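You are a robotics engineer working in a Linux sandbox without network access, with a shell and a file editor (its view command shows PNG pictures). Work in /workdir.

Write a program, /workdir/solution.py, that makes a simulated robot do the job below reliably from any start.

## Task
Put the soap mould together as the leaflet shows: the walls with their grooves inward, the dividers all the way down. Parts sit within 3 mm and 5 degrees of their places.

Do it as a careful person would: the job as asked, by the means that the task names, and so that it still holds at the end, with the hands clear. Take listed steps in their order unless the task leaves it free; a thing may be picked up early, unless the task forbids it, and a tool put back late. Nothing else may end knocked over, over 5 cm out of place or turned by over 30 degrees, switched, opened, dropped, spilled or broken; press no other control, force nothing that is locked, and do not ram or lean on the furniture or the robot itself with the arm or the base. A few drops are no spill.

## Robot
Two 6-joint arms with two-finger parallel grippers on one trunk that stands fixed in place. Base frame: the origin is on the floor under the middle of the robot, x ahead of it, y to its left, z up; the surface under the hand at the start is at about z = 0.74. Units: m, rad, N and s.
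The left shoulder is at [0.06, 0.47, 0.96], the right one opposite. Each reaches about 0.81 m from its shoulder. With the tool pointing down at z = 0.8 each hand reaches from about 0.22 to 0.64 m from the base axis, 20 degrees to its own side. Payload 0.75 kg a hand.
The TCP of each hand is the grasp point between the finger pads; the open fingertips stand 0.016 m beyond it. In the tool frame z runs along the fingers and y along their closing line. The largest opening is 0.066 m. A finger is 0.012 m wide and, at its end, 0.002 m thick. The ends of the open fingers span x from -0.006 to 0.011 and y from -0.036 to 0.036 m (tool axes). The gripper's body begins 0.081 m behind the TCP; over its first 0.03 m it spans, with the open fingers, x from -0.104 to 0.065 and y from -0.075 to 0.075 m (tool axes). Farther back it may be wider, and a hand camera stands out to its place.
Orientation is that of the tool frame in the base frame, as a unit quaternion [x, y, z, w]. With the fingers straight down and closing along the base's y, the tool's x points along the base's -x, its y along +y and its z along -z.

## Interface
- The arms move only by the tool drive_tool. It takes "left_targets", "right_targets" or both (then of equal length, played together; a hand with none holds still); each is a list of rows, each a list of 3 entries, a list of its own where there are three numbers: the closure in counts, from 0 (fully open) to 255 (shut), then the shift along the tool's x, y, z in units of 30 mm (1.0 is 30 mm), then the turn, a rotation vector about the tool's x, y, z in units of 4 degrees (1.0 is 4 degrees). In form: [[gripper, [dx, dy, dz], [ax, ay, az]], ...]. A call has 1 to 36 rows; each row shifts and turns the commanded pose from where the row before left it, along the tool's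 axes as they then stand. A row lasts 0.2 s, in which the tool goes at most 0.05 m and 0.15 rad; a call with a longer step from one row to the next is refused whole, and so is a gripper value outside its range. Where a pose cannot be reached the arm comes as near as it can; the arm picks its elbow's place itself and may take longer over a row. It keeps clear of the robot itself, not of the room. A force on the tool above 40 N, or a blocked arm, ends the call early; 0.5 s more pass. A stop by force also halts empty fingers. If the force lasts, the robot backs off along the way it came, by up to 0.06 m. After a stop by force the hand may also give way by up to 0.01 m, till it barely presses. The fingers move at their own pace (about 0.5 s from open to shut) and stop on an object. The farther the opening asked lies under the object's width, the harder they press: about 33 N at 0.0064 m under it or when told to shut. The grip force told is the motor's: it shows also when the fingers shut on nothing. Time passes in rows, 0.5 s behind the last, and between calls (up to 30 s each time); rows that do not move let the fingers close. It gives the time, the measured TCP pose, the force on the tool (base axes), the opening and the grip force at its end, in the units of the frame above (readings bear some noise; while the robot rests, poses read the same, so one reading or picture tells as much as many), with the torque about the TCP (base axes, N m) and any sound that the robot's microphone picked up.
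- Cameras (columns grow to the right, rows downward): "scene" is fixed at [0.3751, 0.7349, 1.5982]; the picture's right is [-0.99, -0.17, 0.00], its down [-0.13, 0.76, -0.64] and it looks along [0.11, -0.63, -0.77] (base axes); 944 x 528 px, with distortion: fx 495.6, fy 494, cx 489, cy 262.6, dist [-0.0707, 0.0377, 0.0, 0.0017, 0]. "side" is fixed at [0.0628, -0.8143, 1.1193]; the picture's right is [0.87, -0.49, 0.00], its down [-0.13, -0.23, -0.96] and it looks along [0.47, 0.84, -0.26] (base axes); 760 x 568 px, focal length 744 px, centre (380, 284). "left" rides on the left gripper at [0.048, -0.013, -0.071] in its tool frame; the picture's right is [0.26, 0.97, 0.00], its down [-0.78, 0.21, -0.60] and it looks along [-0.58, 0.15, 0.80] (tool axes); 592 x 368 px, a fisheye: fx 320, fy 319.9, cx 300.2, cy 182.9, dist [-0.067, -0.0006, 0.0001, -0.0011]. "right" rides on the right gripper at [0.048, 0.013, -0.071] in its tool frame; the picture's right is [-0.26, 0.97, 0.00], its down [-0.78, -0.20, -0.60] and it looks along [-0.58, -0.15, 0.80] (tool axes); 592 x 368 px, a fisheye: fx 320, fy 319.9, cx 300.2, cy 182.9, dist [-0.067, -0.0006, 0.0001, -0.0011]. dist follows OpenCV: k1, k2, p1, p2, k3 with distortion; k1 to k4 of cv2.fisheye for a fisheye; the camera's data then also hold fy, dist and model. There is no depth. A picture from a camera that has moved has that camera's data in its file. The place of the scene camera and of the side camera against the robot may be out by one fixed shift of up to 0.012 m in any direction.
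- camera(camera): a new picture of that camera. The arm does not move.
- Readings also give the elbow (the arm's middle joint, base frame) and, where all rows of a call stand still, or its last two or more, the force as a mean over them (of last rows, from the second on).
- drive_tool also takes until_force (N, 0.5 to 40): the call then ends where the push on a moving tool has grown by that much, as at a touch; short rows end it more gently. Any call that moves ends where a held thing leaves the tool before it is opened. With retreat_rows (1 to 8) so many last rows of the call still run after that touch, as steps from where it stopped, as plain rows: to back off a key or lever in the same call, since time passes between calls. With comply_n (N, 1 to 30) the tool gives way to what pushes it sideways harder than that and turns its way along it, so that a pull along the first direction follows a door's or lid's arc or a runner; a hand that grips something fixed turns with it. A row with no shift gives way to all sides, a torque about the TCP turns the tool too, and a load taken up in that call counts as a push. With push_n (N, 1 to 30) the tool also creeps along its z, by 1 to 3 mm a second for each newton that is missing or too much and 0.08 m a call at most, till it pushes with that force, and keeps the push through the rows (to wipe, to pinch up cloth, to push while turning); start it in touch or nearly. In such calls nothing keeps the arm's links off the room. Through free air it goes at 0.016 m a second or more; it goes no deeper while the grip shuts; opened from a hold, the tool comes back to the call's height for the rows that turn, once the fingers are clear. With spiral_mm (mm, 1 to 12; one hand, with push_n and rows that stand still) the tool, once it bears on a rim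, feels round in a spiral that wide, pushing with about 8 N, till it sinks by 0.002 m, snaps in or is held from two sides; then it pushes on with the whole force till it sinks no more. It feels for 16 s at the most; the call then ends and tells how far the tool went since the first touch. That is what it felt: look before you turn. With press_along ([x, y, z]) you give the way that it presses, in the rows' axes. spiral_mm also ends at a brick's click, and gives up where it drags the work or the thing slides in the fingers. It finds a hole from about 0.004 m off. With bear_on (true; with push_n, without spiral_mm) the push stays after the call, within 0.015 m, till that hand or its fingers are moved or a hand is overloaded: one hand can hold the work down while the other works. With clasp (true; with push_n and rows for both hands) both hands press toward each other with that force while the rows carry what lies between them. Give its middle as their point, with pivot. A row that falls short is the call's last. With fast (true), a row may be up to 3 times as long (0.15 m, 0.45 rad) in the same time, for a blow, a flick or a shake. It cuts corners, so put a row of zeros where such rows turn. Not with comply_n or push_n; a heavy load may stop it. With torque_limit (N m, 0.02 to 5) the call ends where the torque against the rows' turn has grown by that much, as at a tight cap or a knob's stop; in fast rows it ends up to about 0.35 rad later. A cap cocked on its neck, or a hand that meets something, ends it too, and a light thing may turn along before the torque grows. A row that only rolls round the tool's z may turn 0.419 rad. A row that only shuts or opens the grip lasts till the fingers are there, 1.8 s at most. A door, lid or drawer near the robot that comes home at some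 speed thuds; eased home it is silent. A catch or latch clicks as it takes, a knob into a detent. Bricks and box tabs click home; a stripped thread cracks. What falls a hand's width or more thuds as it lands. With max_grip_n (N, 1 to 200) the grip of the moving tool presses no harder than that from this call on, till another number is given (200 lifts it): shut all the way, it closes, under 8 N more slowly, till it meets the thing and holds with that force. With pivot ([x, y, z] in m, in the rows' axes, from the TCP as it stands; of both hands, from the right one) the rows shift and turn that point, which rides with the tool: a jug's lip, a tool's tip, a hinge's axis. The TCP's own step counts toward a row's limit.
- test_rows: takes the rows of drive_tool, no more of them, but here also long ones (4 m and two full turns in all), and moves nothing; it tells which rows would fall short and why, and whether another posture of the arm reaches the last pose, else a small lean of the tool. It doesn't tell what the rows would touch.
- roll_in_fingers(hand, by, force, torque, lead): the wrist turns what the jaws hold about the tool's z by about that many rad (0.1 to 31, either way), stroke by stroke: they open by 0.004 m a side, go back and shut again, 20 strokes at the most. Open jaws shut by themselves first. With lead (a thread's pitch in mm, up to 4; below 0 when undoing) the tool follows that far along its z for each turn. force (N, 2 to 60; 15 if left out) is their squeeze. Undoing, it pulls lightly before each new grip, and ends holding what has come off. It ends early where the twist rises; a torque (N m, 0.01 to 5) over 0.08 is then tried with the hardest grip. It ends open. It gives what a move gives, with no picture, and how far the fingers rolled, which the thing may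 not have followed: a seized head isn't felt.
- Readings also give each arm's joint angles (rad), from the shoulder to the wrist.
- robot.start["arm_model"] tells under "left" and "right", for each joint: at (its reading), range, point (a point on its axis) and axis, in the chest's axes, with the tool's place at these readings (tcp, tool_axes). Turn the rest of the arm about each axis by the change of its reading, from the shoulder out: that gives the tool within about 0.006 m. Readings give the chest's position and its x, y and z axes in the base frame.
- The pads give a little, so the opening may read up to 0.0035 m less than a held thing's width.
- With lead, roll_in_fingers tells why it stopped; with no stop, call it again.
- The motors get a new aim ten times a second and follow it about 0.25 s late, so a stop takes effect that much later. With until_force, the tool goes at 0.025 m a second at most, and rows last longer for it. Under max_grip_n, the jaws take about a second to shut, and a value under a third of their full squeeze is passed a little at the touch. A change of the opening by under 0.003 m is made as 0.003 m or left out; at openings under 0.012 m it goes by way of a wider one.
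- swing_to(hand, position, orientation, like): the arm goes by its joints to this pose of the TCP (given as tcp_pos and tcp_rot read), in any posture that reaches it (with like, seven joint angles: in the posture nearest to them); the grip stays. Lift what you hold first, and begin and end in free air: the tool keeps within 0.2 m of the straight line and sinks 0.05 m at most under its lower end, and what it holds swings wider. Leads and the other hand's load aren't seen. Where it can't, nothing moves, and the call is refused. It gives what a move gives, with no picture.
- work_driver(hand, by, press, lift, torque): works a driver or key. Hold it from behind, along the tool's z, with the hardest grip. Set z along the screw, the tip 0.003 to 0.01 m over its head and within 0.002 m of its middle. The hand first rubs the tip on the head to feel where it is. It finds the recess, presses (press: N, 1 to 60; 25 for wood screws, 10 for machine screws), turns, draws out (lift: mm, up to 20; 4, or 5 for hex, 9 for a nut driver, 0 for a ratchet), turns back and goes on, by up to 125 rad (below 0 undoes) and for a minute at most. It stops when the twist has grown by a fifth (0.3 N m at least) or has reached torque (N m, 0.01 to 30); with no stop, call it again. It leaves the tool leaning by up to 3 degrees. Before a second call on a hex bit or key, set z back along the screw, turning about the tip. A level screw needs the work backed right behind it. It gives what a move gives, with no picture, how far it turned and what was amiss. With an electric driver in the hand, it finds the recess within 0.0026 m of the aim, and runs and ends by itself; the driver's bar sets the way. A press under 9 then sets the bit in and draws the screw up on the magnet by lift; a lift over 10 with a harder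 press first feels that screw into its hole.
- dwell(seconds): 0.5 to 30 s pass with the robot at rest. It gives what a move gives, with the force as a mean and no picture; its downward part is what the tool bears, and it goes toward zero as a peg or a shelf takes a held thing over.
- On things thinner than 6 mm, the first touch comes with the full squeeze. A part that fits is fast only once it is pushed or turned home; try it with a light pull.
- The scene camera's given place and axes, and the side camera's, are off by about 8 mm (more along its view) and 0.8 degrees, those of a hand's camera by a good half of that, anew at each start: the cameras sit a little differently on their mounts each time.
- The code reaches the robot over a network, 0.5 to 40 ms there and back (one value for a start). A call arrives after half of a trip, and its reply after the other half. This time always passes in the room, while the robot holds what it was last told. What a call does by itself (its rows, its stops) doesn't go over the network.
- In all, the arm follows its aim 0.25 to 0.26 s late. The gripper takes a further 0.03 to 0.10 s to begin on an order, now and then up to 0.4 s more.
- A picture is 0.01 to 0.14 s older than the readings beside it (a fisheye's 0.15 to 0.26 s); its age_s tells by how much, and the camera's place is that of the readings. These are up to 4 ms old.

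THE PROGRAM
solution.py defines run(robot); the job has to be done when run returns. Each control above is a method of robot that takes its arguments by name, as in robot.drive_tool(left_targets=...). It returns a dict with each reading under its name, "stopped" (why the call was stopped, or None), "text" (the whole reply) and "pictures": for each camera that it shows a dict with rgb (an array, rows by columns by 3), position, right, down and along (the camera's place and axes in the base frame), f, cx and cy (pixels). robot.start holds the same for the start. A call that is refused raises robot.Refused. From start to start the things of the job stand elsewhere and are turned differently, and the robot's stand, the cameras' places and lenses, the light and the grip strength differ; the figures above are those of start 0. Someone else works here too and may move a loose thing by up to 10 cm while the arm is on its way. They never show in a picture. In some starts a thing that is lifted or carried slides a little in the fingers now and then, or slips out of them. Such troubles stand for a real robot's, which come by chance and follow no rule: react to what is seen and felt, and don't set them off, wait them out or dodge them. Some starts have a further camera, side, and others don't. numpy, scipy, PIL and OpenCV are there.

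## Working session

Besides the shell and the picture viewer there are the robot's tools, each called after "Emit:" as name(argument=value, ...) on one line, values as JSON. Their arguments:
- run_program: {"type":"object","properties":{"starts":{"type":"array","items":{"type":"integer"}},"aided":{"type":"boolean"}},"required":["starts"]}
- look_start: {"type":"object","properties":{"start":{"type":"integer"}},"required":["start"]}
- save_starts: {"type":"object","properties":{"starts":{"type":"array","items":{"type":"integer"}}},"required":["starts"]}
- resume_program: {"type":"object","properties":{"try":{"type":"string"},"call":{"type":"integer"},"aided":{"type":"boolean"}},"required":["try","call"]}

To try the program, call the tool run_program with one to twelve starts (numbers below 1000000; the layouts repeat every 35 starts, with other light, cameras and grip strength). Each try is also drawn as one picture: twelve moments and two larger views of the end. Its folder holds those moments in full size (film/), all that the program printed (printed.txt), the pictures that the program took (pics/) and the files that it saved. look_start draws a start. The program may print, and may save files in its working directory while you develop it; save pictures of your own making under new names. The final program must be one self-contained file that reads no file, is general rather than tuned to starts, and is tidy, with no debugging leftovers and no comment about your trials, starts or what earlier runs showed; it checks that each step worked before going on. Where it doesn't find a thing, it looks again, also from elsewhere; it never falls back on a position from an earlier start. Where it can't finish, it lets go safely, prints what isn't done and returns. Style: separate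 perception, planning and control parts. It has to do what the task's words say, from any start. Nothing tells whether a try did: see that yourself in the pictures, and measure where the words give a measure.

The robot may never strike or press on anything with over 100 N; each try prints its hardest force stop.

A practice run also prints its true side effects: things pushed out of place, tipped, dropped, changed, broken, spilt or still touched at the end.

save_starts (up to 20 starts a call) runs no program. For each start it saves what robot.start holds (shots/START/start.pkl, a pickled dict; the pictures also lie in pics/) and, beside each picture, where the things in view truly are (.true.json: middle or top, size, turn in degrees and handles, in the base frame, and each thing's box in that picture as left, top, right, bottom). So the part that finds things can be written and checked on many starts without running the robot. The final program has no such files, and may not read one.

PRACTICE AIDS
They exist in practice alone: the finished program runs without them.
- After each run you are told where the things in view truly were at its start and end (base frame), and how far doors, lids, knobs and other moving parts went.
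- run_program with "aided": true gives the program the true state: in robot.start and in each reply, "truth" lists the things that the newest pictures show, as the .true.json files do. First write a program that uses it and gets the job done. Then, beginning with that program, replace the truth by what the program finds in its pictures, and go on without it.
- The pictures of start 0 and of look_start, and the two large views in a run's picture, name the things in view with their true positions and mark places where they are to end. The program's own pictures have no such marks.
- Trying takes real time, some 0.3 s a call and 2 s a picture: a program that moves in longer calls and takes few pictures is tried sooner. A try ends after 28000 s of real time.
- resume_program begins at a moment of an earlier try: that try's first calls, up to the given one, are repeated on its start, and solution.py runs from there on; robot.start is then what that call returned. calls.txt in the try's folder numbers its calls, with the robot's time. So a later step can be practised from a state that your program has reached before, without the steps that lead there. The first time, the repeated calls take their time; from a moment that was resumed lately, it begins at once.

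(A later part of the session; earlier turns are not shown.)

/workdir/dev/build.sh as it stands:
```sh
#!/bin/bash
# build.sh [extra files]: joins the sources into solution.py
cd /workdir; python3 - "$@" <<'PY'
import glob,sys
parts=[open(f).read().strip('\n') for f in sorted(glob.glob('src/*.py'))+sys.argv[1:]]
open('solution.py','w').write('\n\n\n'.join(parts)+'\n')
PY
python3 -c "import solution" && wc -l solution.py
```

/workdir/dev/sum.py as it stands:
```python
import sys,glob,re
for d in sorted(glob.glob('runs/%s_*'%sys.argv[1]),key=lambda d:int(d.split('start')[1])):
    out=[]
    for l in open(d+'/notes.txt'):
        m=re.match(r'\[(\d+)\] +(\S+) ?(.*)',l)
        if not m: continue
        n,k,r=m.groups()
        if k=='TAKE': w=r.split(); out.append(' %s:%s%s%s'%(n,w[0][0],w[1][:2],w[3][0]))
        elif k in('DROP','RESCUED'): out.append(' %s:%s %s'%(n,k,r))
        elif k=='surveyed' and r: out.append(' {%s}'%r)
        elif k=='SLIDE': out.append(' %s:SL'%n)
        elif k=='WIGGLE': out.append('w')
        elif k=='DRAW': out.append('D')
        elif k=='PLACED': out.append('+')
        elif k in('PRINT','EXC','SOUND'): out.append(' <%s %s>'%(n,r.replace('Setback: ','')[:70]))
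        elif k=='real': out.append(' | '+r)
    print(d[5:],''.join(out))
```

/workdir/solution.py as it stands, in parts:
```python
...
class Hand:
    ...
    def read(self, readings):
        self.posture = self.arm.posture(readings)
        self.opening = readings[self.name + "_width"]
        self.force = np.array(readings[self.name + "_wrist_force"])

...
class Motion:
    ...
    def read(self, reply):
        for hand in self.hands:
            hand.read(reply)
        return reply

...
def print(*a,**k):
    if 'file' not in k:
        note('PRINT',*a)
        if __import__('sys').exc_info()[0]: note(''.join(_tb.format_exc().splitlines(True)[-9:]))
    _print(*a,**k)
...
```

Emit:
run_program(starts=[124,125,126,127,128,129,130,131,132,133,134,152], aided=false)

```text
start 124: the program ran to its end; ended at 945 s after 558 calls; force stops 0; side effects: none; picture: runs/027_start124/film.png
truly, at the start (base frame, m): soap mould base middle [0.513, -0.042, 0.765], turned -179.0 degrees; long side wall middle [0.456, 0.116, 0.762], turned -7.0 degrees; short end wall middle [0.43, 0.339, 0.762], turned 27.0 degrees; long side wall middle [0.583, 0.252, 0.762], turned -5.0 degrees; short end wall middle [0.704, 0.394, 0.762], turned -9.0 degrees; long divider middle [0.599, -0.256, 0.768], turned 4.0 degrees; short divider middle [0.603, -0.302, 0.777], turned 4.0 degrees; short divider middle [0.606, -0.348, 0.777], turned 4.0 degrees; short divider middle [0.609, -0.394, 0.777], turned 4.0 degrees; divider rack middle [0.604, -0.325, 0.754], turned -86.0 degrees
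truly, at the end (base frame, m): soap mould base middle [0.35, 0.048, 0.765], turned 180.0 degrees; long side wall middle [0.349, -0.04, 0.79], turned 180.0 degrees; short end wall middle [0.225, 0.049, 0.79], turned 90.0 degrees; long side wall middle [0.35, 0.138, 0.79], turned 0.0 degrees; short end wall middle [0.476, 0.048, 0.79], turned -90.0 degrees; long divider middle [0.35, 0.048, 0.79], turned 0.0 degrees; short divider middle [0.41, 0.048, 0.799], turned 90.0 degrees; short divider middle [0.35, 0.049, 0.799], turned 90.0 degrees; short divider middle [0.29, 0.049, 0.799], turned 90.0 degrees; divider rack middle [0.603, -0.329, 0.754], turned -85.0 degrees
Setback: a move was stopped: stopped in row 9 (left hand): the held thing left the tool; the commanded pose is now the measured one
Setback: a move was stopped: stopped in row 8 (right hand): the held thing left the tool; the commanded pose is now the measured one
The mould is complete.

start 125: the program ran to its end; ended at 914 s after 491 calls; force stops 0; side effects: none; picture: runs/027_start125/film.png
truly, at the start (base frame, m): soap mould base middle [0.419, -0.091, 0.765], turned 114.0 degrees; long side wall middle [0.591, 0.134, 0.762], turned -177.0 degrees; short end wall middle [0.383, 0.271, 0.762], turned 179.0 degrees; long side wall middle [0.56, 0.209, 0.762], turned -5.0 degrees; short end wall middle [0.417, 0.331, 0.762], turned -16.0 degrees; long divider middle [0.533, -0.329, 0.768], turned 2.0 degrees; short divider middle [0.535, -0.375, 0.777], turned 2.0 degrees; short divider middle [0.536, -0.421, 0.777], turned 2.0 degrees; short divider middle [0.538, -0.467, 0.777], turned 2.0 degrees; divider rack middle [0.536, -0.398, 0.754], turned -88.0 degrees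; leaflet middle [0.787, -0.199, 0.873], turned -93.0 degrees
truly, at the end (base frame, m): soap mould base middle [0.307, 0.028, 0.765], turned 88.0 degrees; long side wall middle [0.218, 0.031, 0.79], turned 88.0 degrees; short end wall middle [0.31, 0.154, 0.79], turned -2.0 degrees; long side wall middle [0.396, 0.026, 0.79], turned -92.0 degrees; short end wall middle [0.304, -0.097, 0.79], turned 178.0 degrees; long divider middle [0.307, 0.028, 0.79], turned 89.0 degrees; short divider middle [0.308, 0.028, 0.799], turned -2.0 degrees; short divider middle [0.309, 0.088, 0.799], turned -1.0 degrees; short divider middle [0.306, -0.032, 0.799], turned -2.0 degrees; divider rack middle [0.535, -0.401, 0.754], turned -87.0 degrees
Setback: a move was stopped: stopped in row 7 (left hand): the held thing left the tool; the commanded pose is now the measured one
The mould is complete.

start 126: the program ran to its end; ended at 799 s after 439 calls; force stops 0; side effects: none; picture: runs/027_start126/film.png
truly, at the start (base frame, m): soap mould base middle [0.525, -0.058, 0.765], turned -169.0 degrees; long side wall middle [0.617, 0.148, 0.762], turned -172.0 degrees; short end wall middle [0.44, 0.356, 0.762], turned 162.0 degrees; long side wall middle [0.478, 0.277, 0.762], turned 179.0 degrees; short end wall middle [0.512, 0.447, 0.762], turned 6.0 degrees; long divider middle [0.577, -0.268, 0.768], turned -10.0 degrees; short divider middle [0.569, -0.314, 0.777], turned -10.0 degrees; short divider middle [0.561, -0.359, 0.777], turned -10.0 degrees; short divider middle [0.554, -0.405, 0.777], turned -10.0 degrees; divider rack middle [0.565, -0.337, 0.754], turned -100.0 degrees
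truly, at the end (base frame, m): soap mould base middle [0.351, 0.029, 0.765], turned -179.0 degrees; long side wall middle [0.353, -0.06, 0.79], turned -179.0 degrees; short end wall middle [0.226, 0.026, 0.79], turned 91.0 degrees; long side wall middle [0.35, 0.118, 0.79], turned 1.0 degrees; short end wall middle [0.477, 0.03, 0.79], turned -89.0 degrees; long divider middle [0.352, 0.029, 0.79], turned 1.0 degrees; short divider middle [0.412, 0.029, 0.799], turned 91.0 degrees; short divider middle [0.352, 0.029, 0.799], turned 91.0 degrees; short divider middle [0.291, 0.028, 0.799], turned 90.0 degrees; divider rack middle [0.566, -0.33, 0.754], turned -100.0 degrees
The mould is complete.

start 127: the program ran to its end; ended at 850 s after 484 calls; force stops 0; side effects: none; picture: runs/027_start127/film.png
truly, at the start (base frame, m): soap mould base middle [0.477, -0.062, 0.765], turned 172.0 degrees; long side wall middle [0.491, 0.17, 0.762], turned 161.0 degrees; short end wall middle [0.414, 0.383, 0.762], turned 155.0 degrees; long side wall middle [0.615, 0.278, 0.762], turned 2.0 degrees; short end wall middle [0.734, 0.352, 0.762], turned 169.0 degrees; long divider middle [0.508, -0.28, 0.768], turned 25.0 degrees; short divider middle [0.528, -0.322, 0.777], turned 25.0 degrees; short divider middle [0.547, -0.363, 0.777], turned 25.0 degrees; short divider middle [0.567, -0.405, 0.777], turned 25.0 degrees; divider rack middle [0.538, -0.342, 0.754], turned -65.0 degrees; leaflet middle [0.789, -0.123, 0.873], turned -94.0 degrees
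truly, at the end (base frame, m): soap mould base middle [0.351, 0.019, 0.765], turned 179.0 degrees; long side wall middle [0.349, -0.07, 0.79], turned 179.0 degrees; short end wall middle [0.477, 0.017, 0.79], turned -91.0 degrees; long side wall middle [0.353, 0.109, 0.79], turned -1.0 degrees; short end wall middle [0.225, 0.022, 0.79], turned 89.0 degrees; long divider middle [0.351, 0.019, 0.79], turned -1.0 degrees; short divider middle [0.29, 0.02, 0.799], turned 89.0 degrees; short divider middle [0.351, 0.019, 0.799], turned 89.0 degrees; short divider middle [0.411, 0.019, 0.799], turned 89.0 degrees; divider rack middle [0.536, -0.341, 0.754], turned -65.0 degrees
Setback: a move was stopped: stopped in row 7 (left hand): the held thing left the tool; the commanded pose is now the measured one
The mould is complete.

start 128: the program ran to its end; ended at 945 s after 522 calls; force stops 0; side effects: none; picture: runs/027_start128/film.png
truly, at the start (base frame, m): soap mould base middle [0.554, -0.149, 0.765], turned 169.0 degrees; long side wall middle [0.4, 0.061, 0.762], turned 168.0 degrees; short end wall middle [0.467, 0.242, 0.762], turned -166.0 degrees; long side wall middle [0.557, 0.177, 0.762], turned -3.0 degrees; short end wall middle [0.491, 0.375, 0.762], turned -83.0 degrees; long divider middle [0.465, -0.35, 0.768], turned 0.0 degrees; short divider middle [0.465, -0.396, 0.777], turned 0.0 degrees; short divider middle [0.465, -0.442, 0.777], turned 0.0 degrees; short divider middle [0.465, -0.488, 0.777], turned 0.0 degrees; divider rack middle [0.465, -0.419, 0.754], turned -90.0 degrees
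truly, at the end (base frame, m): soap mould base middle [0.351, 0.031, 0.765], turned 179.0 degrees; long side wall middle [0.35, -0.057, 0.79], turned 180.0 degrees; short end wall middle [0.225, 0.032, 0.79], turned 89.0 degrees; long side wall middle [0.352, 0.12, 0.79], turned -1.0 degrees; short end wall middle [0.477, 0.03, 0.79], turned -91.0 degrees; long divider middle [0.351, 0.031, 0.79], turned -1.0 degrees; short divider middle [0.35, 0.032, 0.799], turned -91.0 degrees; short divider middle [0.411, 0.03, 0.799], turned -91.0 degrees; short divider middle [0.29, 0.033, 0.799], turned 89.0 degrees; divider rack middle [0.465, -0.421, 0.754], turned -90.0 degrees
Setback: a move was stopped: stopped in row 7 (left hand): the held thing left the tool; the commanded pose is now the measured one
The mould is complete.

start 129: the program ran to its end; ended at 741 s after 414 calls; force stops 0; side effects: none; picture: runs/027_start129/film.png
truly, at the start (base frame, m): soap mould base middle [0.44, 0.051, 0.765], turned -174.0 degrees; long side wall middle [0.465, -0.111, 0.762], turned 179.0 degrees; short end wall middle [0.564, 0.36, 0.762], turned 2.0 degrees; long side wall middle [0.644, 0.266, 0.762], turned 173.0 degrees; short end wall middle [0.603, 0.454, 0.762], turned 20.0 degrees; long divider middle [0.475, -0.194, 0.768], turned -21.0 degrees; short divider middle [0.459, -0.237, 0.777], turned -21.0 degrees; short divider middle [0.443, -0.28, 0.777], turned -21.0 degrees; short divider middle [0.427, -0.323, 0.777], turned -21.0 degrees; divider rack middle [0.451, -0.258, 0.754], turned -111.0 degrees
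truly, at the end (base frame, m): soap mould base middle [0.35, 0.029, 0.765], turned -179.0 degrees; long side wall middle [0.352, -0.061, 0.79], turned -179.0 degrees; short end wall middle [0.476, 0.032, 0.79], turned -89.0 degrees; long side wall middle [0.349, 0.118, 0.79], turned 1.0 degrees; short end wall middle [0.225, 0.027, 0.79], turned 91.0 degrees; long divider middle [0.351, 0.03, 0.79], turned 1.0 degrees; short divider middle [0.411, 0.031, 0.799], turned 91.0 degrees; short divider middle [0.351, 0.03, 0.799], turned 91.0 degrees; short divider middle [0.291, 0.028, 0.799], turned 91.0 degrees; divider rack middle [0.452, -0.254, 0.754], turned -111.0 degrees
The mould is complete.

start 130: the program ran to its end; ended at 822 s after 451 calls; force stops 0; side effects: none; picture: runs/027_start130/film.png
truly, at the start (base frame, m): soap mould base middle [0.559, -0.043, 0.765], turned -172.0 degrees; long side wall middle [0.63, 0.153, 0.762], turned 1.0 degrees; short end wall middle [0.614, 0.298, 0.762], turned 11.0 degrees; long side wall middle [0.495, 0.245, 0.762], turned -1.0 degrees; short end wall middle [0.355, 0.348, 0.762], turned 162.0 degrees; long divider middle [0.595, -0.247, 0.768], turned -26.0 degrees; short divider middle [0.575, -0.288, 0.777], turned -26.0 degrees; short divider middle [0.555, -0.33, 0.777], turned -26.0 degrees; short divider middle [0.535, -0.371, 0.777], turned -26.0 degrees; divider rack middle [0.565, -0.309, 0.754], turned -116.0 degrees
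truly, at the end (base frame, m): soap mould base middle [0.366, 0.023, 0.765], turned 174.0 degrees; long side wall middle [0.375, 0.112, 0.79], turned -6.0 degrees; short end wall middle [0.492, 0.012, 0.79], turned -96.0 degrees; long side wall middle [0.358, -0.066, 0.79], turned 174.0 degrees; short end wall middle [0.242, 0.035, 0.79], turned 84.0 degrees; long divider middle [0.367, 0.024, 0.79], turned -5.0 degrees; short divider middle [0.427, 0.019, 0.799], turned 85.0 degrees; short divider middle [0.366, 0.025, 0.799], turned 85.0 degrees; short divider middle [0.308, 0.029, 0.799], turned 84.0 degrees; divider rack middle [0.565, -0.308, 0.754], turned -116.0 degrees
The mould is complete.

start 131: the program ran to its end; ended at 846 s after 500 calls; force stops 0; side effects: none; picture: runs/027_start131/film.png
truly, at the start (base frame, m): soap mould base middle [0.444, 0.035, 0.765], turned -111.0 degrees; long side wall middle [0.531, 0.281, 0.762], turned 4.0 degrees; short end wall middle [0.375, 0.421, 0.762], turned -30.0 degrees; long side wall middle [0.635, 0.349, 0.762], turned 0.0 degrees; short end wall middle [0.71, 0.427, 0.762], turned -155.0 degrees; long divider middle [0.496, -0.232, 0.768], turned -16.0 degrees; short divider middle [0.483, -0.276, 0.777], turned -16.0 degrees; short divider middle [0.471, -0.32, 0.777], turned -16.0 degrees; short divider middle [0.458, -0.365, 0.777], turned -16.0 degrees; divider rack middle [0.477, -0.298, 0.754], turned -106.0 degrees
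truly, at the end (base frame, m): soap mould base middle [0.311, 0.032, 0.765], turned -93.0 degrees; long side wall middle [0.222, 0.036, 0.79], turned 87.0 degrees; short end wall middle [0.317, 0.157, 0.79], turned -3.0 degrees; long side wall middle [0.401, 0.028, 0.79], turned -93.0 degrees; short end wall middle [0.305, -0.094, 0.79], turned 177.0 degrees; long divider middle [0.311, 0.032, 0.79], turned 88.0 degrees; short divider middle [0.314, 0.092, 0.799], turned -3.0 degrees; short divider middle [0.312, 0.032, 0.799], turned -3.0 degrees; short divider middle [0.309, -0.028, 0.799], turned 177.0 degrees; divider rack middle [0.471, -0.31, 0.754], turned -105.0 degrees
Setback: a move was stopped: stopped in row 8 (right hand): the held thing left the tool; the commanded pose is now the measured one
The mould is complete.

start 132: the program ran to its end; ended at 765 s after 420 calls; force stops 0; side effects: none; picture: runs/027_start132/film.png
truly, at the start (base frame, m): soap mould base middle [0.491, -0.024, 0.765], turned -8.0 degrees; long side wall middle [0.474, 0.272, 0.762], turned 179.0 degrees; short end wall middle [0.658, 0.447, 0.762], turned 169.0 degrees; long side wall middle [0.572, 0.319, 0.762], turned -2.0 degrees; short end wall middle [0.473, 0.535, 0.762], turned -30.0 degrees; long divider middle [0.448, -0.232, 0.768], turned 24.0 degrees; short divider middle [0.467, -0.273, 0.777], turned 24.0 degrees; short divider middle [0.486, -0.315, 0.777], turned 24.0 degrees; short divider middle [0.505, -0.357, 0.777], turned 24.0 degrees; divider rack middle [0.476, -0.294, 0.754], turned -66.0 degrees
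truly, at the end (base frame, m): soap mould base middle [0.353, 0.029, 0.765], turned -2.0 degrees; long side wall middle [0.351, -0.06, 0.79], turned 178.0 degrees; short end wall middle [0.229, 0.033, 0.79], turned 88.0 degrees; long side wall middle [0.357, 0.118, 0.79], turned -2.0 degrees; short end wall middle [0.48, 0.025, 0.79], turned -92.0 degrees; long divider middle [0.354, 0.029, 0.79], turned -2.0 degrees; short divider middle [0.415, 0.027, 0.799], turned -92.0 degrees; short divider middle [0.294, 0.032, 0.799], turned 88.0 degrees; short divider middle [0.354, 0.029, 0.799], turned 88.0 degrees; divider rack middle [0.473, -0.288, 0.754], turned -66.0 degrees
The mould is complete.

start 133: the program ran to its end; ended at 803 s after 451 calls; force stops 0; side effects: none; picture: runs/027_start133/film.png
truly, at the start (base frame, m): soap mould base middle [0.444, -0.101, 0.765], turned -169.0 degrees; long side wall middle [0.577, 0.287, 0.762], turned 176.0 degrees; short end wall middle [0.551, 0.122, 0.762], turned 147.0 degrees; long side wall middle [0.581, 0.22, 0.762], turned -2.0 degrees; short end wall middle [0.495, 0.432, 0.762], turned 119.0 degrees; long divider middle [0.555, -0.316, 0.768], turned 14.0 degrees; short divider middle [0.567, -0.36, 0.777], turned 14.0 degrees; short divider middle [0.578, -0.405, 0.777], turned 14.0 degrees; short divider middle [0.59, -0.449, 0.777], turned 14.0 degrees; divider rack middle [0.572, -0.383, 0.754], turned -76.0 degrees
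truly, at the end (base frame, m): soap mould base middle [0.314, 0.023, 0.765], turned -96.0 degrees; long side wall middle [0.226, 0.032, 0.79], turned 84.0 degrees; short end wall middle [0.301, -0.102, 0.79], turned 174.0 degrees; long side wall middle [0.403, 0.014, 0.79], turned -96.0 degrees; short end wall middle [0.328, 0.148, 0.79], turned -6.0 degrees; long divider middle [0.314, 0.023, 0.79], turned 84.0 degrees; short divider middle [0.307, -0.036, 0.799], turned -6.0 degrees; short divider middle [0.315, 0.023, 0.799], turned -6.0 degrees; short divider middle [0.321, 0.082, 0.799], turned -6.0 degrees; divider rack middle [0.572, -0.381, 0.754], turned -76.0 degrees
Setback: a move was stopped: stopped in row 6 (right hand): the held thing left the tool; the commanded pose is now the measured one
The mould is complete.

start 134: the program ran to its end; ended at 791 s after 422 calls; force stops 0; side effects: none; picture: runs/027_start134/film.png
truly, at the start (base frame, m): soap mould base middle [0.445, -0.006, 0.765], turned 13.0 degrees; long side wall middle [0.526, 0.18, 0.762], turned 177.0 degrees; short end wall middle [0.511, 0.303, 0.762], turned 1.0 degrees; long side wall middle [0.526, 0.258, 0.762], turned 4.0 degrees; short end wall middle [0.389, 0.412, 0.762], turned -35.0 degrees; long divider middle [0.554, -0.209, 0.768], turned -20.0 degrees; short divider middle [0.538, -0.252, 0.777], turned -20.0 degrees; short divider middle [0.522, -0.296, 0.777], turned -20.0 degrees; short divider middle [0.506, -0.339, 0.777], turned -20.0 degrees; divider rack middle [0.53, -0.274, 0.754], turned -110.0 degrees
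truly, at the end (base frame, m): soap mould base middle [0.353, 0.029, 0.765], turned 1.0 degrees; long side wall middle [0.355, -0.06, 0.79], turned -179.0 degrees; short end wall middle [0.479, 0.032, 0.79], turned -89.0 degrees; long side wall middle [0.352, 0.118, 0.79], turned 1.0 degrees; short end wall middle [0.228, 0.028, 0.79], turned 91.0 degrees; long divider middle [0.353, 0.029, 0.79], turned 1.0 degrees; short divider middle [0.414, 0.03, 0.799], turned 91.0 degrees; short divider middle [0.354, 0.029, 0.799], turned 91.0 degrees; short divider middle [0.293, 0.028, 0.799], turned 91.0 degrees; divider rack middle [0.53, -0.27, 0.754], turned -111.0 degrees
The mould is complete.

start 152: the program ran to its end; ended at 942 s after 525 calls; force stops 0; side effects: none; picture: runs/027_start152/film.png
truly, at the start (base frame, m): soap mould base middle [0.479, -0.172, 0.765], turned 178.0 degrees; long side wall middle [0.439, 0.077, 0.762], turned 143.0 degrees; short end wall middle [0.513, 0.25, 0.762], turned 0.0 degrees; long side wall middle [0.602, 0.212, 0.762], turned -180.0 degrees; short end wall middle [0.521, 0.366, 0.762], turned 50.0 degrees; long divider middle [0.478, -0.351, 0.768], turned -13.0 degrees; short divider middle [0.468, -0.396, 0.777], turned -13.0 degrees; short divider middle [0.458, -0.44, 0.777], turned -13.0 degrees; short divider middle [0.448, -0.485, 0.777], turned -13.0 degrees; divider rack middle [0.463, -0.418, 0.754], turned -103.0 degrees
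truly, at the end (base frame, m): soap mould base middle [0.361, 0.051, 0.765], turned 179.0 degrees; long side wall middle [0.36, -0.038, 0.79], turned 179.0 degrees; short end wall middle [0.488, 0.05, 0.79], turned -91.0 degrees; long side wall middle [0.363, 0.14, 0.79], turned -1.0 degrees; short end wall middle [0.237, 0.053, 0.79], turned 89.0 degrees; long divider middle [0.362, 0.052, 0.79], turned 179.0 degrees; short divider middle [0.362, 0.052, 0.799], turned -91.0 degrees; short divider middle [0.302, 0.052, 0.799], turned -91.0 degrees; short divider middle [0.422, 0.051, 0.799], turned -91.0 degrees; divider rack middle [0.463, -0.414, 0.754], turned -102.0 degrees
Setback: the base is not where it was
The mould is complete.
```

```bash
cd /workdir && python3 dev/sum.py 027 | sed 's/a move was stopped: stopped in row//' | head -40
```

```text
027_start124  35:lsiA 56:SL 83:lsi0 <96  9 (left hand): the held thing left > 135:lsi0+ 171:lsi1w+ 217:len3+ 258:len2+ 304:rlo4+ 354:rsh7 <366 a move was stopped: stopped in row 8 (right hand): the held thing left> {LOOSE short divider [ 596. -396.  777.] [ 5.  0. -0.]} 406:rsh7+ 444:rsh6+ 486:rsh5+ <558 The mould is complete.> | 1056 s, cpu 73 s
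027_start125  35:lsiA 57:SL 84:lsi0w+ 126:lsi1 <140  7 (left hand): the held thing left > 179:lsi1+ 223:len2+ 261:len3+ 303:rlo4+ 347:rsh7+ 383:rsh6+ 419:rsh5+ <491 The mould is complete.> | 1010 s, cpu 75 s
027_start126  35:lsiA 56:SL 80:lsi0+ 117:lsi1+ 160:len3+ 197:len2ww+ 246:rlo4+ 283:rsh7+ 321:rsh6+ 358:rsh5+ <439 The mould is complete.> | 929 s, cpu 60 s
027_start127  35:SL 58:lsi1+ 95:lsi0+ 137:len3+ 180:len2 <192  7 (left hand): the held thing left > {LOOSE end wall [741. 374. 747.] [169.   0.  89.]} 232:lenE 243:ren2+ 290:rlo4+ 325:rsh5+ 366:rsh6+ 405:rsh7+ <484 The mould is complete.> | 970 s, cpu 76 s
027_start128  35:lsiA 54:SL 79:SL 104:lsi1 <117  7 (left hand): the held thing left > 158:lsi1+ 200:lsi0+ 241:len2wD+ 293:len3+ 330:rlo4+ 367:rsh5+ 405:rsh6+ 447:rsh7+ <522 The mould is complete.> | 1045 s, cpu 76 s
027_start129  35:SL 57:rsi1+ 92:lsi0+ 129:len3+ 165:len2+ 202:rlo4+ 239:rsh7+ 276:rsh6+ 327:rsh5+ <414 The mould is complete.> | 891 s, cpu 65 s
027_start130  35:SL 59:lsi1+ 111:lsi0+ 153:len3wD+ 214:len2+ 253:rlo4+ 296:rsh7+ 338:rsh6+ 376:rsh5+ <451 The mould is complete.> | 938 s, cpu 63 s
027_start131  35:SL 58:lsi0+ 94:lsi1w+ 140:len2+ 182:len3+ 227:rlo4+ 265:rsh7 <278  8 (right hand): the held thing left> {LOOSE short divider [ 446. -364.  778.] [-16.   0.   0.]} 317:rsh7+ 358:rsh6+ 410:rsh5+ <500 The mould is complete.> | 969 s, cpu 65 s
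027_start132  35:SL 58:lsi1+ 95:lsi0+ 138:len2+ 180:len3+ 218:rlo4+ 265:rsh5+ 308:rsh6+ 346:rsh7+ <420 The mould is complete.> | 897 s, cpu 62 s
027_start133  35:SL <52  6 (right hand): the held thing left> 95:SL 120:lsi0+ 156:lsi1+ 199:len2+ 236:len3+ 272:rlo4+ 307:rsh7+ 342:rsh6+ 378:rsh5+ <451 The mould is complete.> | 937 s, cpu 69 s
027_start134  35:SL 57:lsi0w+ 97:lsi1+ 139:len3+ 180:len2+ 219:rlo4+ 257:rsh7+ 295:rsh6+ 338:rsh5+ <422 The mould is complete.> | 891 s, cpu 57 s
027_start152  35:lsiA 53:SL 87:SL <100 the base is not where it was> 139:SL 162:lsi0+ 207:lsi1+ 246:len2+ 292:len3+ 330:rlo4+ 368:rsh5+ 407:rsh6+ 447:rsh7+ <525 The mould is complete.> | 1047 s, cpu 74 s
```

```bash
cd /workdir && awk -F'[][]' '$2>=53 && $2<=140' runs/027_start152/notes.txt | cut -c1-200 | grep -v "File\|\^\^" | head -30; awk -F'[][]' '$2>=35 && $2<=96' runs/027_start133/notes.txt | cut -c1-200 | grep -v "File\|\^\^" | head -14
```

```text
[53]   look side  203/274 corr l[-0.1 -0.1  1.6]
[53] SLIDE [0.01 0.01] [ 0.47 -0.16] -1 -> [0.38 0.02] -0
[59]   look base 188/188 corr l[-0.2  0.8 -1.3] r[-1.1  0.4 -1.2]
[62]       reach l [[-0.1,0.7,-2.3]]
[62]       reach r [[-1.2,1.0,-1.6],[1.2,-0.0,0.3]]
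[65]   look base 140/140 corr l[ 0.1  0.5 -1.1] r[-0.4 -0.  -1.7]
[68]       reach l [[1.0,-0.6,2.5],[-1.1,1.7,-5.2],[0.1,1.2,-2.4]]
[68]       reach r [[-1.0,-0.2,0.2]]
[71]   look base 145/147 corr l[ 0.3  0.3 -1.4] r[-0.9  0.  -0.1]
[72]       reach l [[0.1,-0.7,-1.2]]
[72]       reach r [[-0.3,-0.2,-1.4]]
[75]   look base 148/150 corr l[ 0.2  0.6 -1.4] r[-0.  -0.4 -1.6]
[76]   closed in [2.62 0.21 2.63] rot [-0.32  0.13  0.21]
[76]   closed in [ 1.53 -0.12  1.93] rot [ 0.21 -0.1  -0.15]
[87]   look base 179/179 corr l[ 0.7 -0.3 -1. ] r[-0.1 -0.2  0.4]
[87]   slid, off by [-0.57 -2.29] -2.3
[87] SLIDE [0.01 0.01] [0.37 0.02] -2 -> [0.35 0.05] 0
[94]   look base 336/336 corr l[ 0.7 -0.4 -0.3] r[-0.9  0.5  2.1]
[97]       reach l [[0.3,-2.6,4.0],[1.0,-0.3,0.2]]
[97]       reach r [[1.7,-0.1,1.3],[1.2,-0.6,-0.8]]
[100]   look base 1/201 corr l[ 0.7 -0.4 -0.3] r[-0.9  0.5  2.1]
[100] PRINT Setback: the base is not where it was
[103] LOOK ROUND
[139]   find base
[139]   surveyed
[139] SLIDE [0.01 0.01] [ 0.45 -0.01] 178 -> [0.35 0.06] 180
[35]   surveyed
[35] SLIDE [0.01 0.01] [ 0.45 -0.11] 10 -> [ 0.43 -0.09] 60
[40]   look base 337/365 corr l[-0.9 -2.   0.8] r[ 0.3  0.9 -1.6]
[43]       reach l [[-0.6,0.2,0.7]]
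[43]       reach r [[-0.5,1.5,1.9],[-0.4,0.3,-0.5]]
[46]   look base 328/357 corr l[-1.5 -2.3  0. ] r[ 0.9  1.6 -1.9]
[47]   closed in [-1.5   0.51  0.2 ] rot [-0.05 -0.12 -0.09]
[47]   closed in [ 0.52 -0.07  0.12] rot [-0.06 -0.31 -0.34]
[52] STOPPED stopped in row 6 (right hand): the held thing left the tool; the commanded pose is now the measured one
[52] PRINT Setback: a move was stopped: stopped in row 6 (right hand): the held thing left the tool; the commanded pose is now the measured one
[59] LOOK ROUND
[95]   surveyed
[95] SLIDE [0.01 0.01] [ 0.43 -0.11] 47 -> [0.32 0.02] 86
```

```bash
cd /workdir && dev/build.sh && cp solution.py bak/solution_final1.py && sed -n 1,20p solution.py && echo ---- && grep -n -i "truth\|open(\|pickle\|debug\|TODO\|imwrite\|imread\|start [0-9]\|\bruns\b\|earlier\|print(" solution.py | cut -c1-150 && echo ---- && grep -n -A1 "^# ====" solution.py | grep -v "====\|^--" | grep "# " | cut -c1-110; awk 'length>120' solution.py | wc -l
python3 - <<'EOF'
import ast,re
s=open('/workdir/solution.py').read(); t=ast.parse(s)
names=[n.name for n in ast.walk(t) if isinstance(n,(ast.FunctionDef,ast.ClassDef))]
names+=[x.id for n in ast.walk(t) if isinstance(n,ast.Assign) for tg in n.targets for x in ast.walk(tg) if isinstance(x,ast.Name) and x.id.isupper()]
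print('unused:',[n for n in set(names) if not n.startswith('__') and len(re.findall(r'\b'+n+r'\b',s))<2])
EOF
```

```text
2871 solution.py
"""Puts a soap mould together: side walls onto the base's pins, end walls, the long divider, the short dividers.

Perception fits edge models of the parts to the pictures of the two hand cameras, and with them the arms' errors.
Planning chooses where the base is slid to, and the hand, the grasp and the way for each part.
Control lowers each part while the other hand watches, and looks round anew whenever a step has failed.
"""

import copy
import itertools
import math

import cv2
import numpy as np
from scipy import ndimage, optimize
from scipy.spatial import cKDTree
from scipy.spatial.transform import Rotation


# ============================================================================
# Geometry: poses are 4 x 4 matrices, lengths in metres, angles in radians
----
2308:        lag, last, runs, aims = self.aim - self.posture, self.posture, np.zeros(6), []
2311:            runs = np.where(step * runs < 0, 0, runs) + step
2312:            ways = np.where(np.abs(runs) > self.SLACK, runs > 0, self.ways)
2313:            anew = (ways != self.ways) | ((np.abs(runs) > self.SLACK) & (not steady))
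2850:            print(f"Could not get clear: {trouble}")
2851:        print("Not seen in place: " + (", ".join(map(str, self.parts_left())) or "nothing, but the last check failed"))
2861:                    return print("The mould is complete.")
2863:                print(f"Setback: {trouble}")
----
20-# Geometry: poses are 4 x 4 matrices, lengths in metres, angles in radians
120-# Models: the parts. A part's frame has its origin in the middle of its foot,
281-# Models: the arms
392-# Models: the finished mould, in the leaflet's order
416-# Perception: pictures and their colours
530-# Perception: fitting the models' edges to pictures
858-# Perception: where the hands and their cameras truly are
946-# Perception: finding things on the table
1105-# Perception: what is known of the room
1367-# Perception: looking with the hands' cameras
1551-# Planning: keeping clear of the things and of the other arm
1662-# Planning: how a part gets into a hand
1825-# Planning: which hand takes which part, and where to
2004-# Planning: sliding the base to where both hands reach all of it
2178-# Planning: from where the idle hand watches
2240-# Control: moving the hands
2413-# Control: the single steps
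2632-# Control: putting a part into the mould
2752-# The job
0
unused: []
```

Emit:
run_program(starts=[300,303,306,309,312,315,318,321,324,327,330,333], aided=false)

```text
start 300: the program ran to its end; ended at 823 s after 465 calls; force stops 0; side effects: none; picture: runs/028_start300/film.png
truly, at the start (base frame, m): soap mould base middle [0.419, -0.091, 0.765], turned 114.0 degrees; long side wall middle [0.591, 0.134, 0.762], turned -177.0 degrees; short end wall middle [0.383, 0.272, 0.762], turned 179.0 degrees; long side wall middle [0.56, 0.209, 0.762], turned -5.0 degrees; short end wall middle [0.417, 0.331, 0.762], turned -16.0 degrees; long divider middle [0.533, -0.329, 0.768], turned 2.0 degrees; short divider middle [0.535, -0.375, 0.777], turned 2.0 degrees; short divider middle [0.537, -0.421, 0.777], turned 2.0 degrees; short divider middle [0.538, -0.467, 0.777], turned 2.0 degrees; divider rack middle [0.536, -0.398, 0.754], turned -88.0 degrees
truly, at the end (base frame, m): soap mould base middle [0.368, 0.041, 0.765], turned 171.0 degrees; long side wall middle [0.354, -0.047, 0.79], turned 171.0 degrees; short end wall middle [0.492, 0.022, 0.79], turned -99.0 degrees; long side wall middle [0.381, 0.13, 0.79], turned -9.0 degrees; short end wall middle [0.244, 0.06, 0.79], turned 81.0 degrees; long divider middle [0.367, 0.041, 0.79], turned -9.0 degrees; short divider middle [0.426, 0.032, 0.799], turned 81.0 degrees; short divider middle [0.309, 0.05, 0.799], turned 81.0 degrees; short divider middle [0.367, 0.041, 0.799], turned 82.0 degrees; divider rack middle [0.536, -0.399, 0.754], turned -88.0 degrees
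The mould is complete.

start 303: the program ran to its end; ended at 874 s after 474 calls; force stops 0; side effects: none; picture: runs/028_start303/film.png
truly, at the start (base frame, m): soap mould base middle [0.554, -0.149, 0.765], turned 170.0 degrees; long side wall middle [0.4, 0.062, 0.762], turned 168.0 degrees; short end wall middle [0.466, 0.242, 0.762], turned -166.0 degrees; long side wall middle [0.557, 0.177, 0.762], turned -3.0 degrees; short end wall middle [0.491, 0.375, 0.762], turned -83.0 degrees; long divider middle [0.465, -0.35, 0.768], turned 0.0 degrees; short divider middle [0.465, -0.396, 0.777], turned 0.0 degrees; short divider middle [0.465, -0.442, 0.777], turned 0.0 degrees; short divider middle [0.465, -0.488, 0.777], turned 0.0 degrees; divider rack middle [0.465, -0.419, 0.754], turned -90.0 degrees
truly, at the end (base frame, m): soap mould base middle [0.351, 0.03, 0.765], turned 179.0 degrees; long side wall middle [0.35, -0.059, 0.79], turned 179.0 degrees; short end wall middle [0.226, 0.032, 0.79], turned 89.0 degrees; long side wall middle [0.353, 0.119, 0.79], turned -1.0 degrees; short end wall middle [0.478, 0.03, 0.79], turned -91.0 degrees; long divider middle [0.352, 0.03, 0.79], turned 179.0 degrees; short divider middle [0.352, 0.031, 0.799], turned -91.0 degrees; short divider middle [0.411, 0.029, 0.799], turned -91.0 degrees; short divider middle [0.292, 0.031, 0.799], turned 89.0 degrees; divider rack middle [0.465, -0.418, 0.754], turned -90.0 degrees
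The mould is complete.

start 306: the program ran to its end; ended at 779 s after 431 calls; force stops 0; side effects: none; picture: runs/028_start306/film.png
truly, at the start (base frame, m): soap mould base middle [0.444, 0.036, 0.765], turned -110.0 degrees; long side wall middle [0.531, 0.281, 0.762], turned 4.0 degrees; short end wall middle [0.374, 0.421, 0.762], turned -30.0 degrees; long side wall middle [0.635, 0.35, 0.762], turned 0.0 degrees; short end wall middle [0.71, 0.427, 0.762], turned -155.0 degrees; long divider middle [0.496, -0.232, 0.768], turned -16.0 degrees; short divider middle [0.483, -0.276, 0.777], turned -16.0 degrees; short divider middle [0.471, -0.32, 0.777], turned -16.0 degrees; short divider middle [0.458, -0.364, 0.777], turned -16.0 degrees; divider rack middle [0.477, -0.298, 0.754], turned -106.0 degrees
truly, at the end (base frame, m): soap mould base middle [0.312, 0.031, 0.765], turned -93.0 degrees; long side wall middle [0.223, 0.036, 0.79], turned 87.0 degrees; short end wall middle [0.318, 0.157, 0.79], turned -3.0 degrees; long side wall middle [0.401, 0.027, 0.79], turned -93.0 degrees; short end wall middle [0.305, -0.094, 0.79], turned 177.0 degrees; long divider middle [0.312, 0.032, 0.79], turned 87.0 degrees; short divider middle [0.316, 0.092, 0.799], turned -3.0 degrees; short divider middle [0.309, -0.028, 0.799], turned -3.0 degrees; short divider middle [0.312, 0.032, 0.799], turned 177.0 degrees; divider rack middle [0.477, -0.294, 0.754], turned -106.0 degrees
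The mould is complete.

start 309: the program ran to its end; ended at 812 s after 444 calls; force stops 0; side effects: none; picture: runs/028_start309/film.png
truly, at the start (base frame, m): soap mould base middle [0.445, -0.006, 0.765], turned 13.0 degrees; long side wall middle [0.526, 0.18, 0.762], turned 177.0 degrees; short end wall middle [0.511, 0.303, 0.762], turned 1.0 degrees; long side wall middle [0.526, 0.258, 0.762], turned 4.0 degrees; short end wall middle [0.389, 0.412, 0.762], turned -35.0 degrees; long divider middle [0.554, -0.209, 0.768], turned -20.0 degrees; short divider middle [0.538, -0.252, 0.777], turned -20.0 degrees; short divider middle [0.522, -0.296, 0.777], turned -20.0 degrees; short divider middle [0.506, -0.339, 0.777], turned -20.0 degrees; divider rack middle [0.53, -0.274, 0.754], turned -110.0 degrees
truly, at the end (base frame, m): soap mould base middle [0.354, 0.029, 0.765], turned 2.0 degrees; long side wall middle [0.357, -0.06, 0.79], turned -178.0 degrees; short end wall middle [0.48, 0.033, 0.79], turned -88.0 degrees; long side wall middle [0.351, 0.118, 0.79], turned 2.0 degrees; short end wall middle [0.229, 0.026, 0.79], turned 92.0 degrees; long divider middle [0.354, 0.03, 0.79], turned 2.0 degrees; short divider middle [0.414, 0.032, 0.799], turned 92.0 degrees; short divider middle [0.354, 0.029, 0.799], turned 92.0 degrees; short divider middle [0.294, 0.027, 0.799], turned 91.0 degrees; divider rack middle [0.53, -0.274, 0.754], turned -110.0 degrees
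The mould is complete.

start 312: the program ran to its end; ended at 815 s after 451 calls; force stops 0; side effects: none; picture: runs/028_start312/film.png
truly, at the start (base frame, m): soap mould base middle [0.543, -0.104, 0.765], turned 43.0 degrees; long side wall middle [0.565, 0.157, 0.762], turned 13.0 degrees; short end wall middle [0.541, 0.307, 0.762], turned 10.0 degrees; long side wall middle [0.596, 0.239, 0.762], turned 5.0 degrees; short end wall middle [0.62, 0.403, 0.762], turned -158.0 degrees; long divider middle [0.566, -0.382, 0.768], turned -11.0 degrees; short divider middle [0.557, -0.427, 0.777], turned -11.0 degrees; short divider middle [0.548, -0.472, 0.777], turned -11.0 degrees; short divider middle [0.539, -0.518, 0.777], turned -11.0 degrees; divider rack middle [0.553, -0.45, 0.754], turned -101.0 degrees
truly, at the end (base frame, m): soap mould base middle [0.366, 0.029, 0.765], turned 5.0 degrees; long side wall middle [0.374, -0.06, 0.79], turned -175.0 degrees; short end wall middle [0.492, 0.04, 0.79], turned -85.0 degrees; long side wall middle [0.359, 0.118, 0.79], turned 5.0 degrees; short end wall middle [0.241, 0.018, 0.79], turned 95.0 degrees; long divider middle [0.366, 0.029, 0.79], turned 5.0 degrees; short divider middle [0.427, 0.034, 0.799], turned 95.0 degrees; short divider middle [0.307, 0.023, 0.799], turned 95.0 degrees; short divider middle [0.366, 0.028, 0.799], turned 95.0 degrees; divider rack middle [0.553, -0.445, 0.754], turned -102.0 degrees
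The mould is complete.

start 315: the program ran to its end; ended at 767 s after 438 calls; force stops 0; side effects: none; picture: runs/028_start315/film.png
truly, at the start (base frame, m): soap mould base middle [0.484, -0.012, 0.765], turned -165.0 degrees; long side wall middle [0.509, 0.175, 0.762], turned 6.0 degrees; short end wall middle [0.433, 0.435, 0.762], turned 17.0 degrees; long side wall middle [0.543, 0.262, 0.762], turned -11.0 degrees; short end wall middle [0.45, 0.352, 0.762], turned 17.0 degrees; long divider middle [0.482, -0.247, 0.768], turned 27.0 degrees; short divider middle [0.503, -0.288, 0.777], turned 27.0 degrees; short divider middle [0.524, -0.329, 0.777], turned 27.0 degrees; short divider middle [0.545, -0.37, 0.777], turned 27.0 degrees; divider rack middle [0.513, -0.308, 0.754], turned -63.0 degrees
truly, at the end (base frame, m): soap mould base middle [0.356, 0.02, 0.765], turned -179.0 degrees; long side wall middle [0.359, -0.069, 0.79], turned -179.0 degrees; short end wall middle [0.483, 0.024, 0.79], turned -89.0 degrees; long side wall middle [0.355, 0.11, 0.79], turned 1.0 degrees; short end wall middle [0.232, 0.018, 0.79], turned 91.0 degrees; long divider middle [0.357, 0.022, 0.79], turned 1.0 degrees; short divider middle [0.357, 0.022, 0.799], turned 91.0 degrees; short divider middle [0.298, 0.021, 0.799], turned 91.0 degrees; short divider middle [0.417, 0.024, 0.799], turned 91.0 degrees; divider rack middle [0.512, -0.307, 0.754], turned -63.0 degrees
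The mould is complete.

start 318: the program ran to its end; ended at 767 s after 439 calls; force stops 0; side effects: none; picture: runs/028_start318/film.png
truly, at the start (base frame, m): soap mould base middle [0.512, -0.006, 0.765], turned 22.0 degrees; long side wall middle [0.661, 0.238, 0.762], turned -4.0 degrees; short end wall middle [0.612, 0.381, 0.762], turned -177.0 degrees; long side wall middle [0.593, 0.306, 0.762], turned -3.0 degrees; short end wall middle [0.58, 0.486, 0.762], turned -29.0 degrees; long divider middle [0.577, -0.286, 0.768], turned 19.0 degrees; short divider middle [0.592, -0.329, 0.777], turned 19.0 degrees; short divider middle [0.607, -0.373, 0.777], turned 19.0 degrees; short divider middle [0.622, -0.416, 0.777], turned 19.0 degrees
truly, at the end (base frame, m): soap mould base middle [0.351, 0.047, 0.765], turned 1.0 degrees; long side wall middle [0.35, 0.136, 0.79], turned 0.0 degrees; short end wall middle [0.225, 0.047, 0.79], turned 91.0 degrees; long side wall middle [0.351, -0.043, 0.79], turned -179.0 degrees; short end wall middle [0.476, 0.047, 0.79], turned -89.0 degrees; long divider middle [0.35, 0.047, 0.79], turned 0.0 degrees; short divider middle [0.291, 0.047, 0.799], turned 91.0 degrees; short divider middle [0.35, 0.047, 0.799], turned 91.0 degrees; short divider middle [0.411, 0.048, 0.799], turned 91.0 degrees; divider rack middle [0.597, -0.347, 0.754], turned -72.0 degrees
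The mould is complete.

start 321: the program ran to its end; ended at 802 s after 446 calls; force stops 0; side effects: none; picture: runs/028_start321/film.png
truly, at the start (base frame, m): soap mould base middle [0.477, -0.034, 0.765], turned 166.0 degrees; long side wall middle [0.503, 0.184, 0.762], turned -4.0 degrees; short end wall middle [0.627, 0.305, 0.762], turned 2.0 degrees; long side wall middle [0.616, 0.249, 0.762], turned -5.0 degrees; short end wall middle [0.425, 0.338, 0.762], turned -161.0 degrees; long divider middle [0.46, -0.221, 0.768], turned -7.0 degrees; short divider middle [0.454, -0.267, 0.777], turned -7.0 degrees; short divider middle [0.449, -0.313, 0.777], turned -7.0 degrees; short divider middle [0.443, -0.358, 0.777], turned -7.0 degrees; divider rack middle [0.452, -0.29, 0.754], turned -97.0 degrees
truly, at the end (base frame, m): soap mould base middle [0.351, 0.03, 0.765], turned 180.0 degrees; long side wall middle [0.351, -0.059, 0.79], turned 180.0 degrees; short end wall middle [0.477, 0.029, 0.79], turned -90.0 degrees; long side wall middle [0.351, 0.119, 0.79], turned 0.0 degrees; short end wall middle [0.225, 0.031, 0.79], turned 90.0 degrees; long divider middle [0.351, 0.029, 0.79], turned 0.0 degrees; short divider middle [0.29, 0.03, 0.799], turned 90.0 degrees; short divider middle [0.351, 0.03, 0.799], turned -90.0 degrees; short divider middle [0.411, 0.028, 0.799], turned -90.0 degrees; divider rack middle [0.451, -0.29, 0.754], turned -97.0 degrees
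The mould is complete.

start 324: the program ran to its end; ended at 825 s after 458 calls; force stops 0; side effects: none; picture: runs/028_start324/film.png
truly, at the start (base frame, m): soap mould base middle [0.486, -0.023, 0.765], turned -16.0 degrees; long side wall middle [0.55, 0.185, 0.762], turned 0.0 degrees; short end wall middle [0.477, 0.295, 0.762], turned -9.0 degrees; long side wall middle [0.57, 0.239, 0.762], turned -3.0 degrees; short end wall middle [0.45, 0.416, 0.762], turned -35.0 degrees; long divider middle [0.433, -0.331, 0.768], turned 34.0 degrees; short divider middle [0.458, -0.369, 0.777], turned 34.0 degrees; short divider middle [0.484, -0.407, 0.777], turned 34.0 degrees; short divider middle [0.509, -0.446, 0.777], turned 34.0 degrees; divider rack middle [0.471, -0.388, 0.754], turned -56.0 degrees
truly, at the end (base frame, m): soap mould base middle [0.352, 0.046, 0.765], turned 0.0 degrees; long side wall middle [0.352, 0.136, 0.79], turned 0.0 degrees; short end wall middle [0.478, 0.048, 0.79], turned -90.0 degrees; long side wall middle [0.353, -0.043, 0.79], turned -180.0 degrees; short end wall middle [0.227, 0.045, 0.79], turned 90.0 degrees; long divider middle [0.352, 0.047, 0.79], turned -179.0 degrees; short divider middle [0.352, 0.046, 0.799], turned -90.0 degrees; short divider middle [0.292, 0.047, 0.799], turned 90.0 degrees; short divider middle [0.412, 0.048, 0.799], turned 91.0 degrees; divider rack middle [0.469, -0.386, 0.754], turned -57.0 degrees
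The mould is complete.

start 327: the program ran to its end; ended at 1053 s after 590 calls; force stops 0; side effects: none; picture: runs/028_start327/film.png
truly, at the start (base frame, m): soap mould base middle [0.479, -0.172, 0.765], turned 178.0 degrees; long side wall middle [0.439, 0.077, 0.762], turned 143.0 degrees; short end wall middle [0.513, 0.25, 0.762], turned 0.0 degrees; long side wall middle [0.602, 0.212, 0.762], turned -180.0 degrees; short end wall middle [0.521, 0.366, 0.762], turned 50.0 degrees; long divider middle [0.478, -0.351, 0.768], turned -13.0 degrees; short divider middle [0.468, -0.396, 0.777], turned -13.0 degrees; short divider middle [0.458, -0.44, 0.777], turned -13.0 degrees; short divider middle [0.448, -0.485, 0.777], turned -13.0 degrees; divider rack middle [0.463, -0.418, 0.754], turned -103.0 degrees
truly, at the end (base frame, m): soap mould base middle [0.358, 0.051, 0.765], turned 178.0 degrees; long side wall middle [0.356, -0.038, 0.79], turned 178.0 degrees; short end wall middle [0.485, 0.048, 0.79], turned -92.0 degrees; long side wall middle [0.362, 0.141, 0.79], turned -2.0 degrees; short end wall middle [0.233, 0.057, 0.79], turned 88.0 degrees; long divider middle [0.359, 0.053, 0.79], turned 178.0 degrees; short divider middle [0.299, 0.054, 0.799], turned 88.0 degrees; short divider middle [0.358, 0.053, 0.799], turned -92.0 degrees; short divider middle [0.419, 0.051, 0.799], turned -92.0 degrees; divider rack middle [0.462, -0.419, 0.754], turned -102.0 degrees
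Setback: the base is not where it was
Setback: a move was stopped: stopped in row 11 (left hand): the held thing left the tool; the commanded pose is now the measured one
The mould is complete.

start 330: the program ran to its end; ended at 1012 s after 548 calls; force stops 0; side effects: none; picture: runs/028_start330/film.png
truly, at the start (base frame, m): soap mould base middle [0.53, 0.018, 0.765], turned 174.0 degrees; long side wall middle [0.523, 0.232, 0.762], turned 179.0 degrees; short end wall middle [0.627, 0.383, 0.762], turned 1.0 degrees; long side wall middle [0.494, 0.3, 0.762], turned 3.0 degrees; short end wall middle [0.556, 0.499, 0.762], turned -80.0 degrees; long divider middle [0.528, -0.236, 0.768], turned -26.0 degrees; short divider middle [0.507, -0.277, 0.777], turned -26.0 degrees; short divider middle [0.487, -0.319, 0.777], turned -26.0 degrees; short divider middle [0.466, -0.36, 0.777], turned -26.0 degrees; divider rack middle [0.497, -0.298, 0.754], turned -116.0 degrees
truly, at the end (base frame, m): soap mould base middle [0.346, 0.039, 0.765], turned 180.0 degrees; long side wall middle [0.346, -0.05, 0.79], turned 180.0 degrees; short end wall middle [0.472, 0.04, 0.79], turned -90.0 degrees; long side wall middle [0.347, 0.129, 0.79], turned 0.0 degrees; short end wall middle [0.221, 0.039, 0.79], turned 89.0 degrees; long divider middle [0.346, 0.04, 0.79], turned 0.0 degrees; short divider middle [0.407, 0.04, 0.799], turned 90.0 degrees; short divider middle [0.347, 0.04, 0.799], turned 90.0 degrees; short divider middle [0.287, 0.04, 0.799], turned 90.0 degrees; divider rack middle [0.489, -0.306, 0.754], turned -115.0 degrees
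Setback: a move was stopped: stopped in row 5 (left hand): the held thing left the tool; the commanded pose is now the measured one
Setback: a move was stopped: stopped in row 9 (left hand): the held thing left the tool; the commanded pose is now the measured one
The mould is complete.

start 333: the program ran to its end; ended at 904 s after 520 calls; force stops 0; side effects: none; picture: runs/028_start333/film.png
truly, at the start (base frame, m): soap mould base middle [0.605, -0.092, 0.765], turned 14.0 degrees; long side wall middle [0.459, 0.108, 0.762], turned -3.0 degrees; short end wall middle [0.509, 0.229, 0.762], turned 9.0 degrees; long side wall middle [0.518, 0.179, 0.762], turned 1.0 degrees; short end wall middle [0.525, 0.36, 0.762], turned 2.0 degrees; long divider middle [0.607, -0.296, 0.768], turned 15.0 degrees; short divider middle [0.619, -0.34, 0.777], turned 15.0 degrees; short divider middle [0.631, -0.385, 0.777], turned 15.0 degrees; short divider middle [0.643, -0.429, 0.777], turned 15.0 degrees; divider rack middle [0.625, -0.362, 0.754], turned -75.0 degrees
truly, at the end (base frame, m): soap mould base middle [0.348, 0.039, 0.765], turned 2.0 degrees; long side wall middle [0.346, 0.128, 0.79], turned 2.0 degrees; short end wall middle [0.223, 0.035, 0.79], turned 92.0 degrees; long side wall middle [0.351, -0.05, 0.79], turned -178.0 degrees; short end wall middle [0.474, 0.043, 0.79], turned -88.0 degrees; long divider middle [0.349, 0.04, 0.79], turned 2.0 degrees; short divider middle [0.289, 0.038, 0.799], turned 92.0 degrees; short divider middle [0.349, 0.041, 0.799], turned 91.0 degrees; short divider middle [0.408, 0.042, 0.799], turned 92.0 degrees; divider rack middle [0.624, -0.359, 0.754], turned -76.0 degrees
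Setback: the short divider has been moved
The mould is complete.
```

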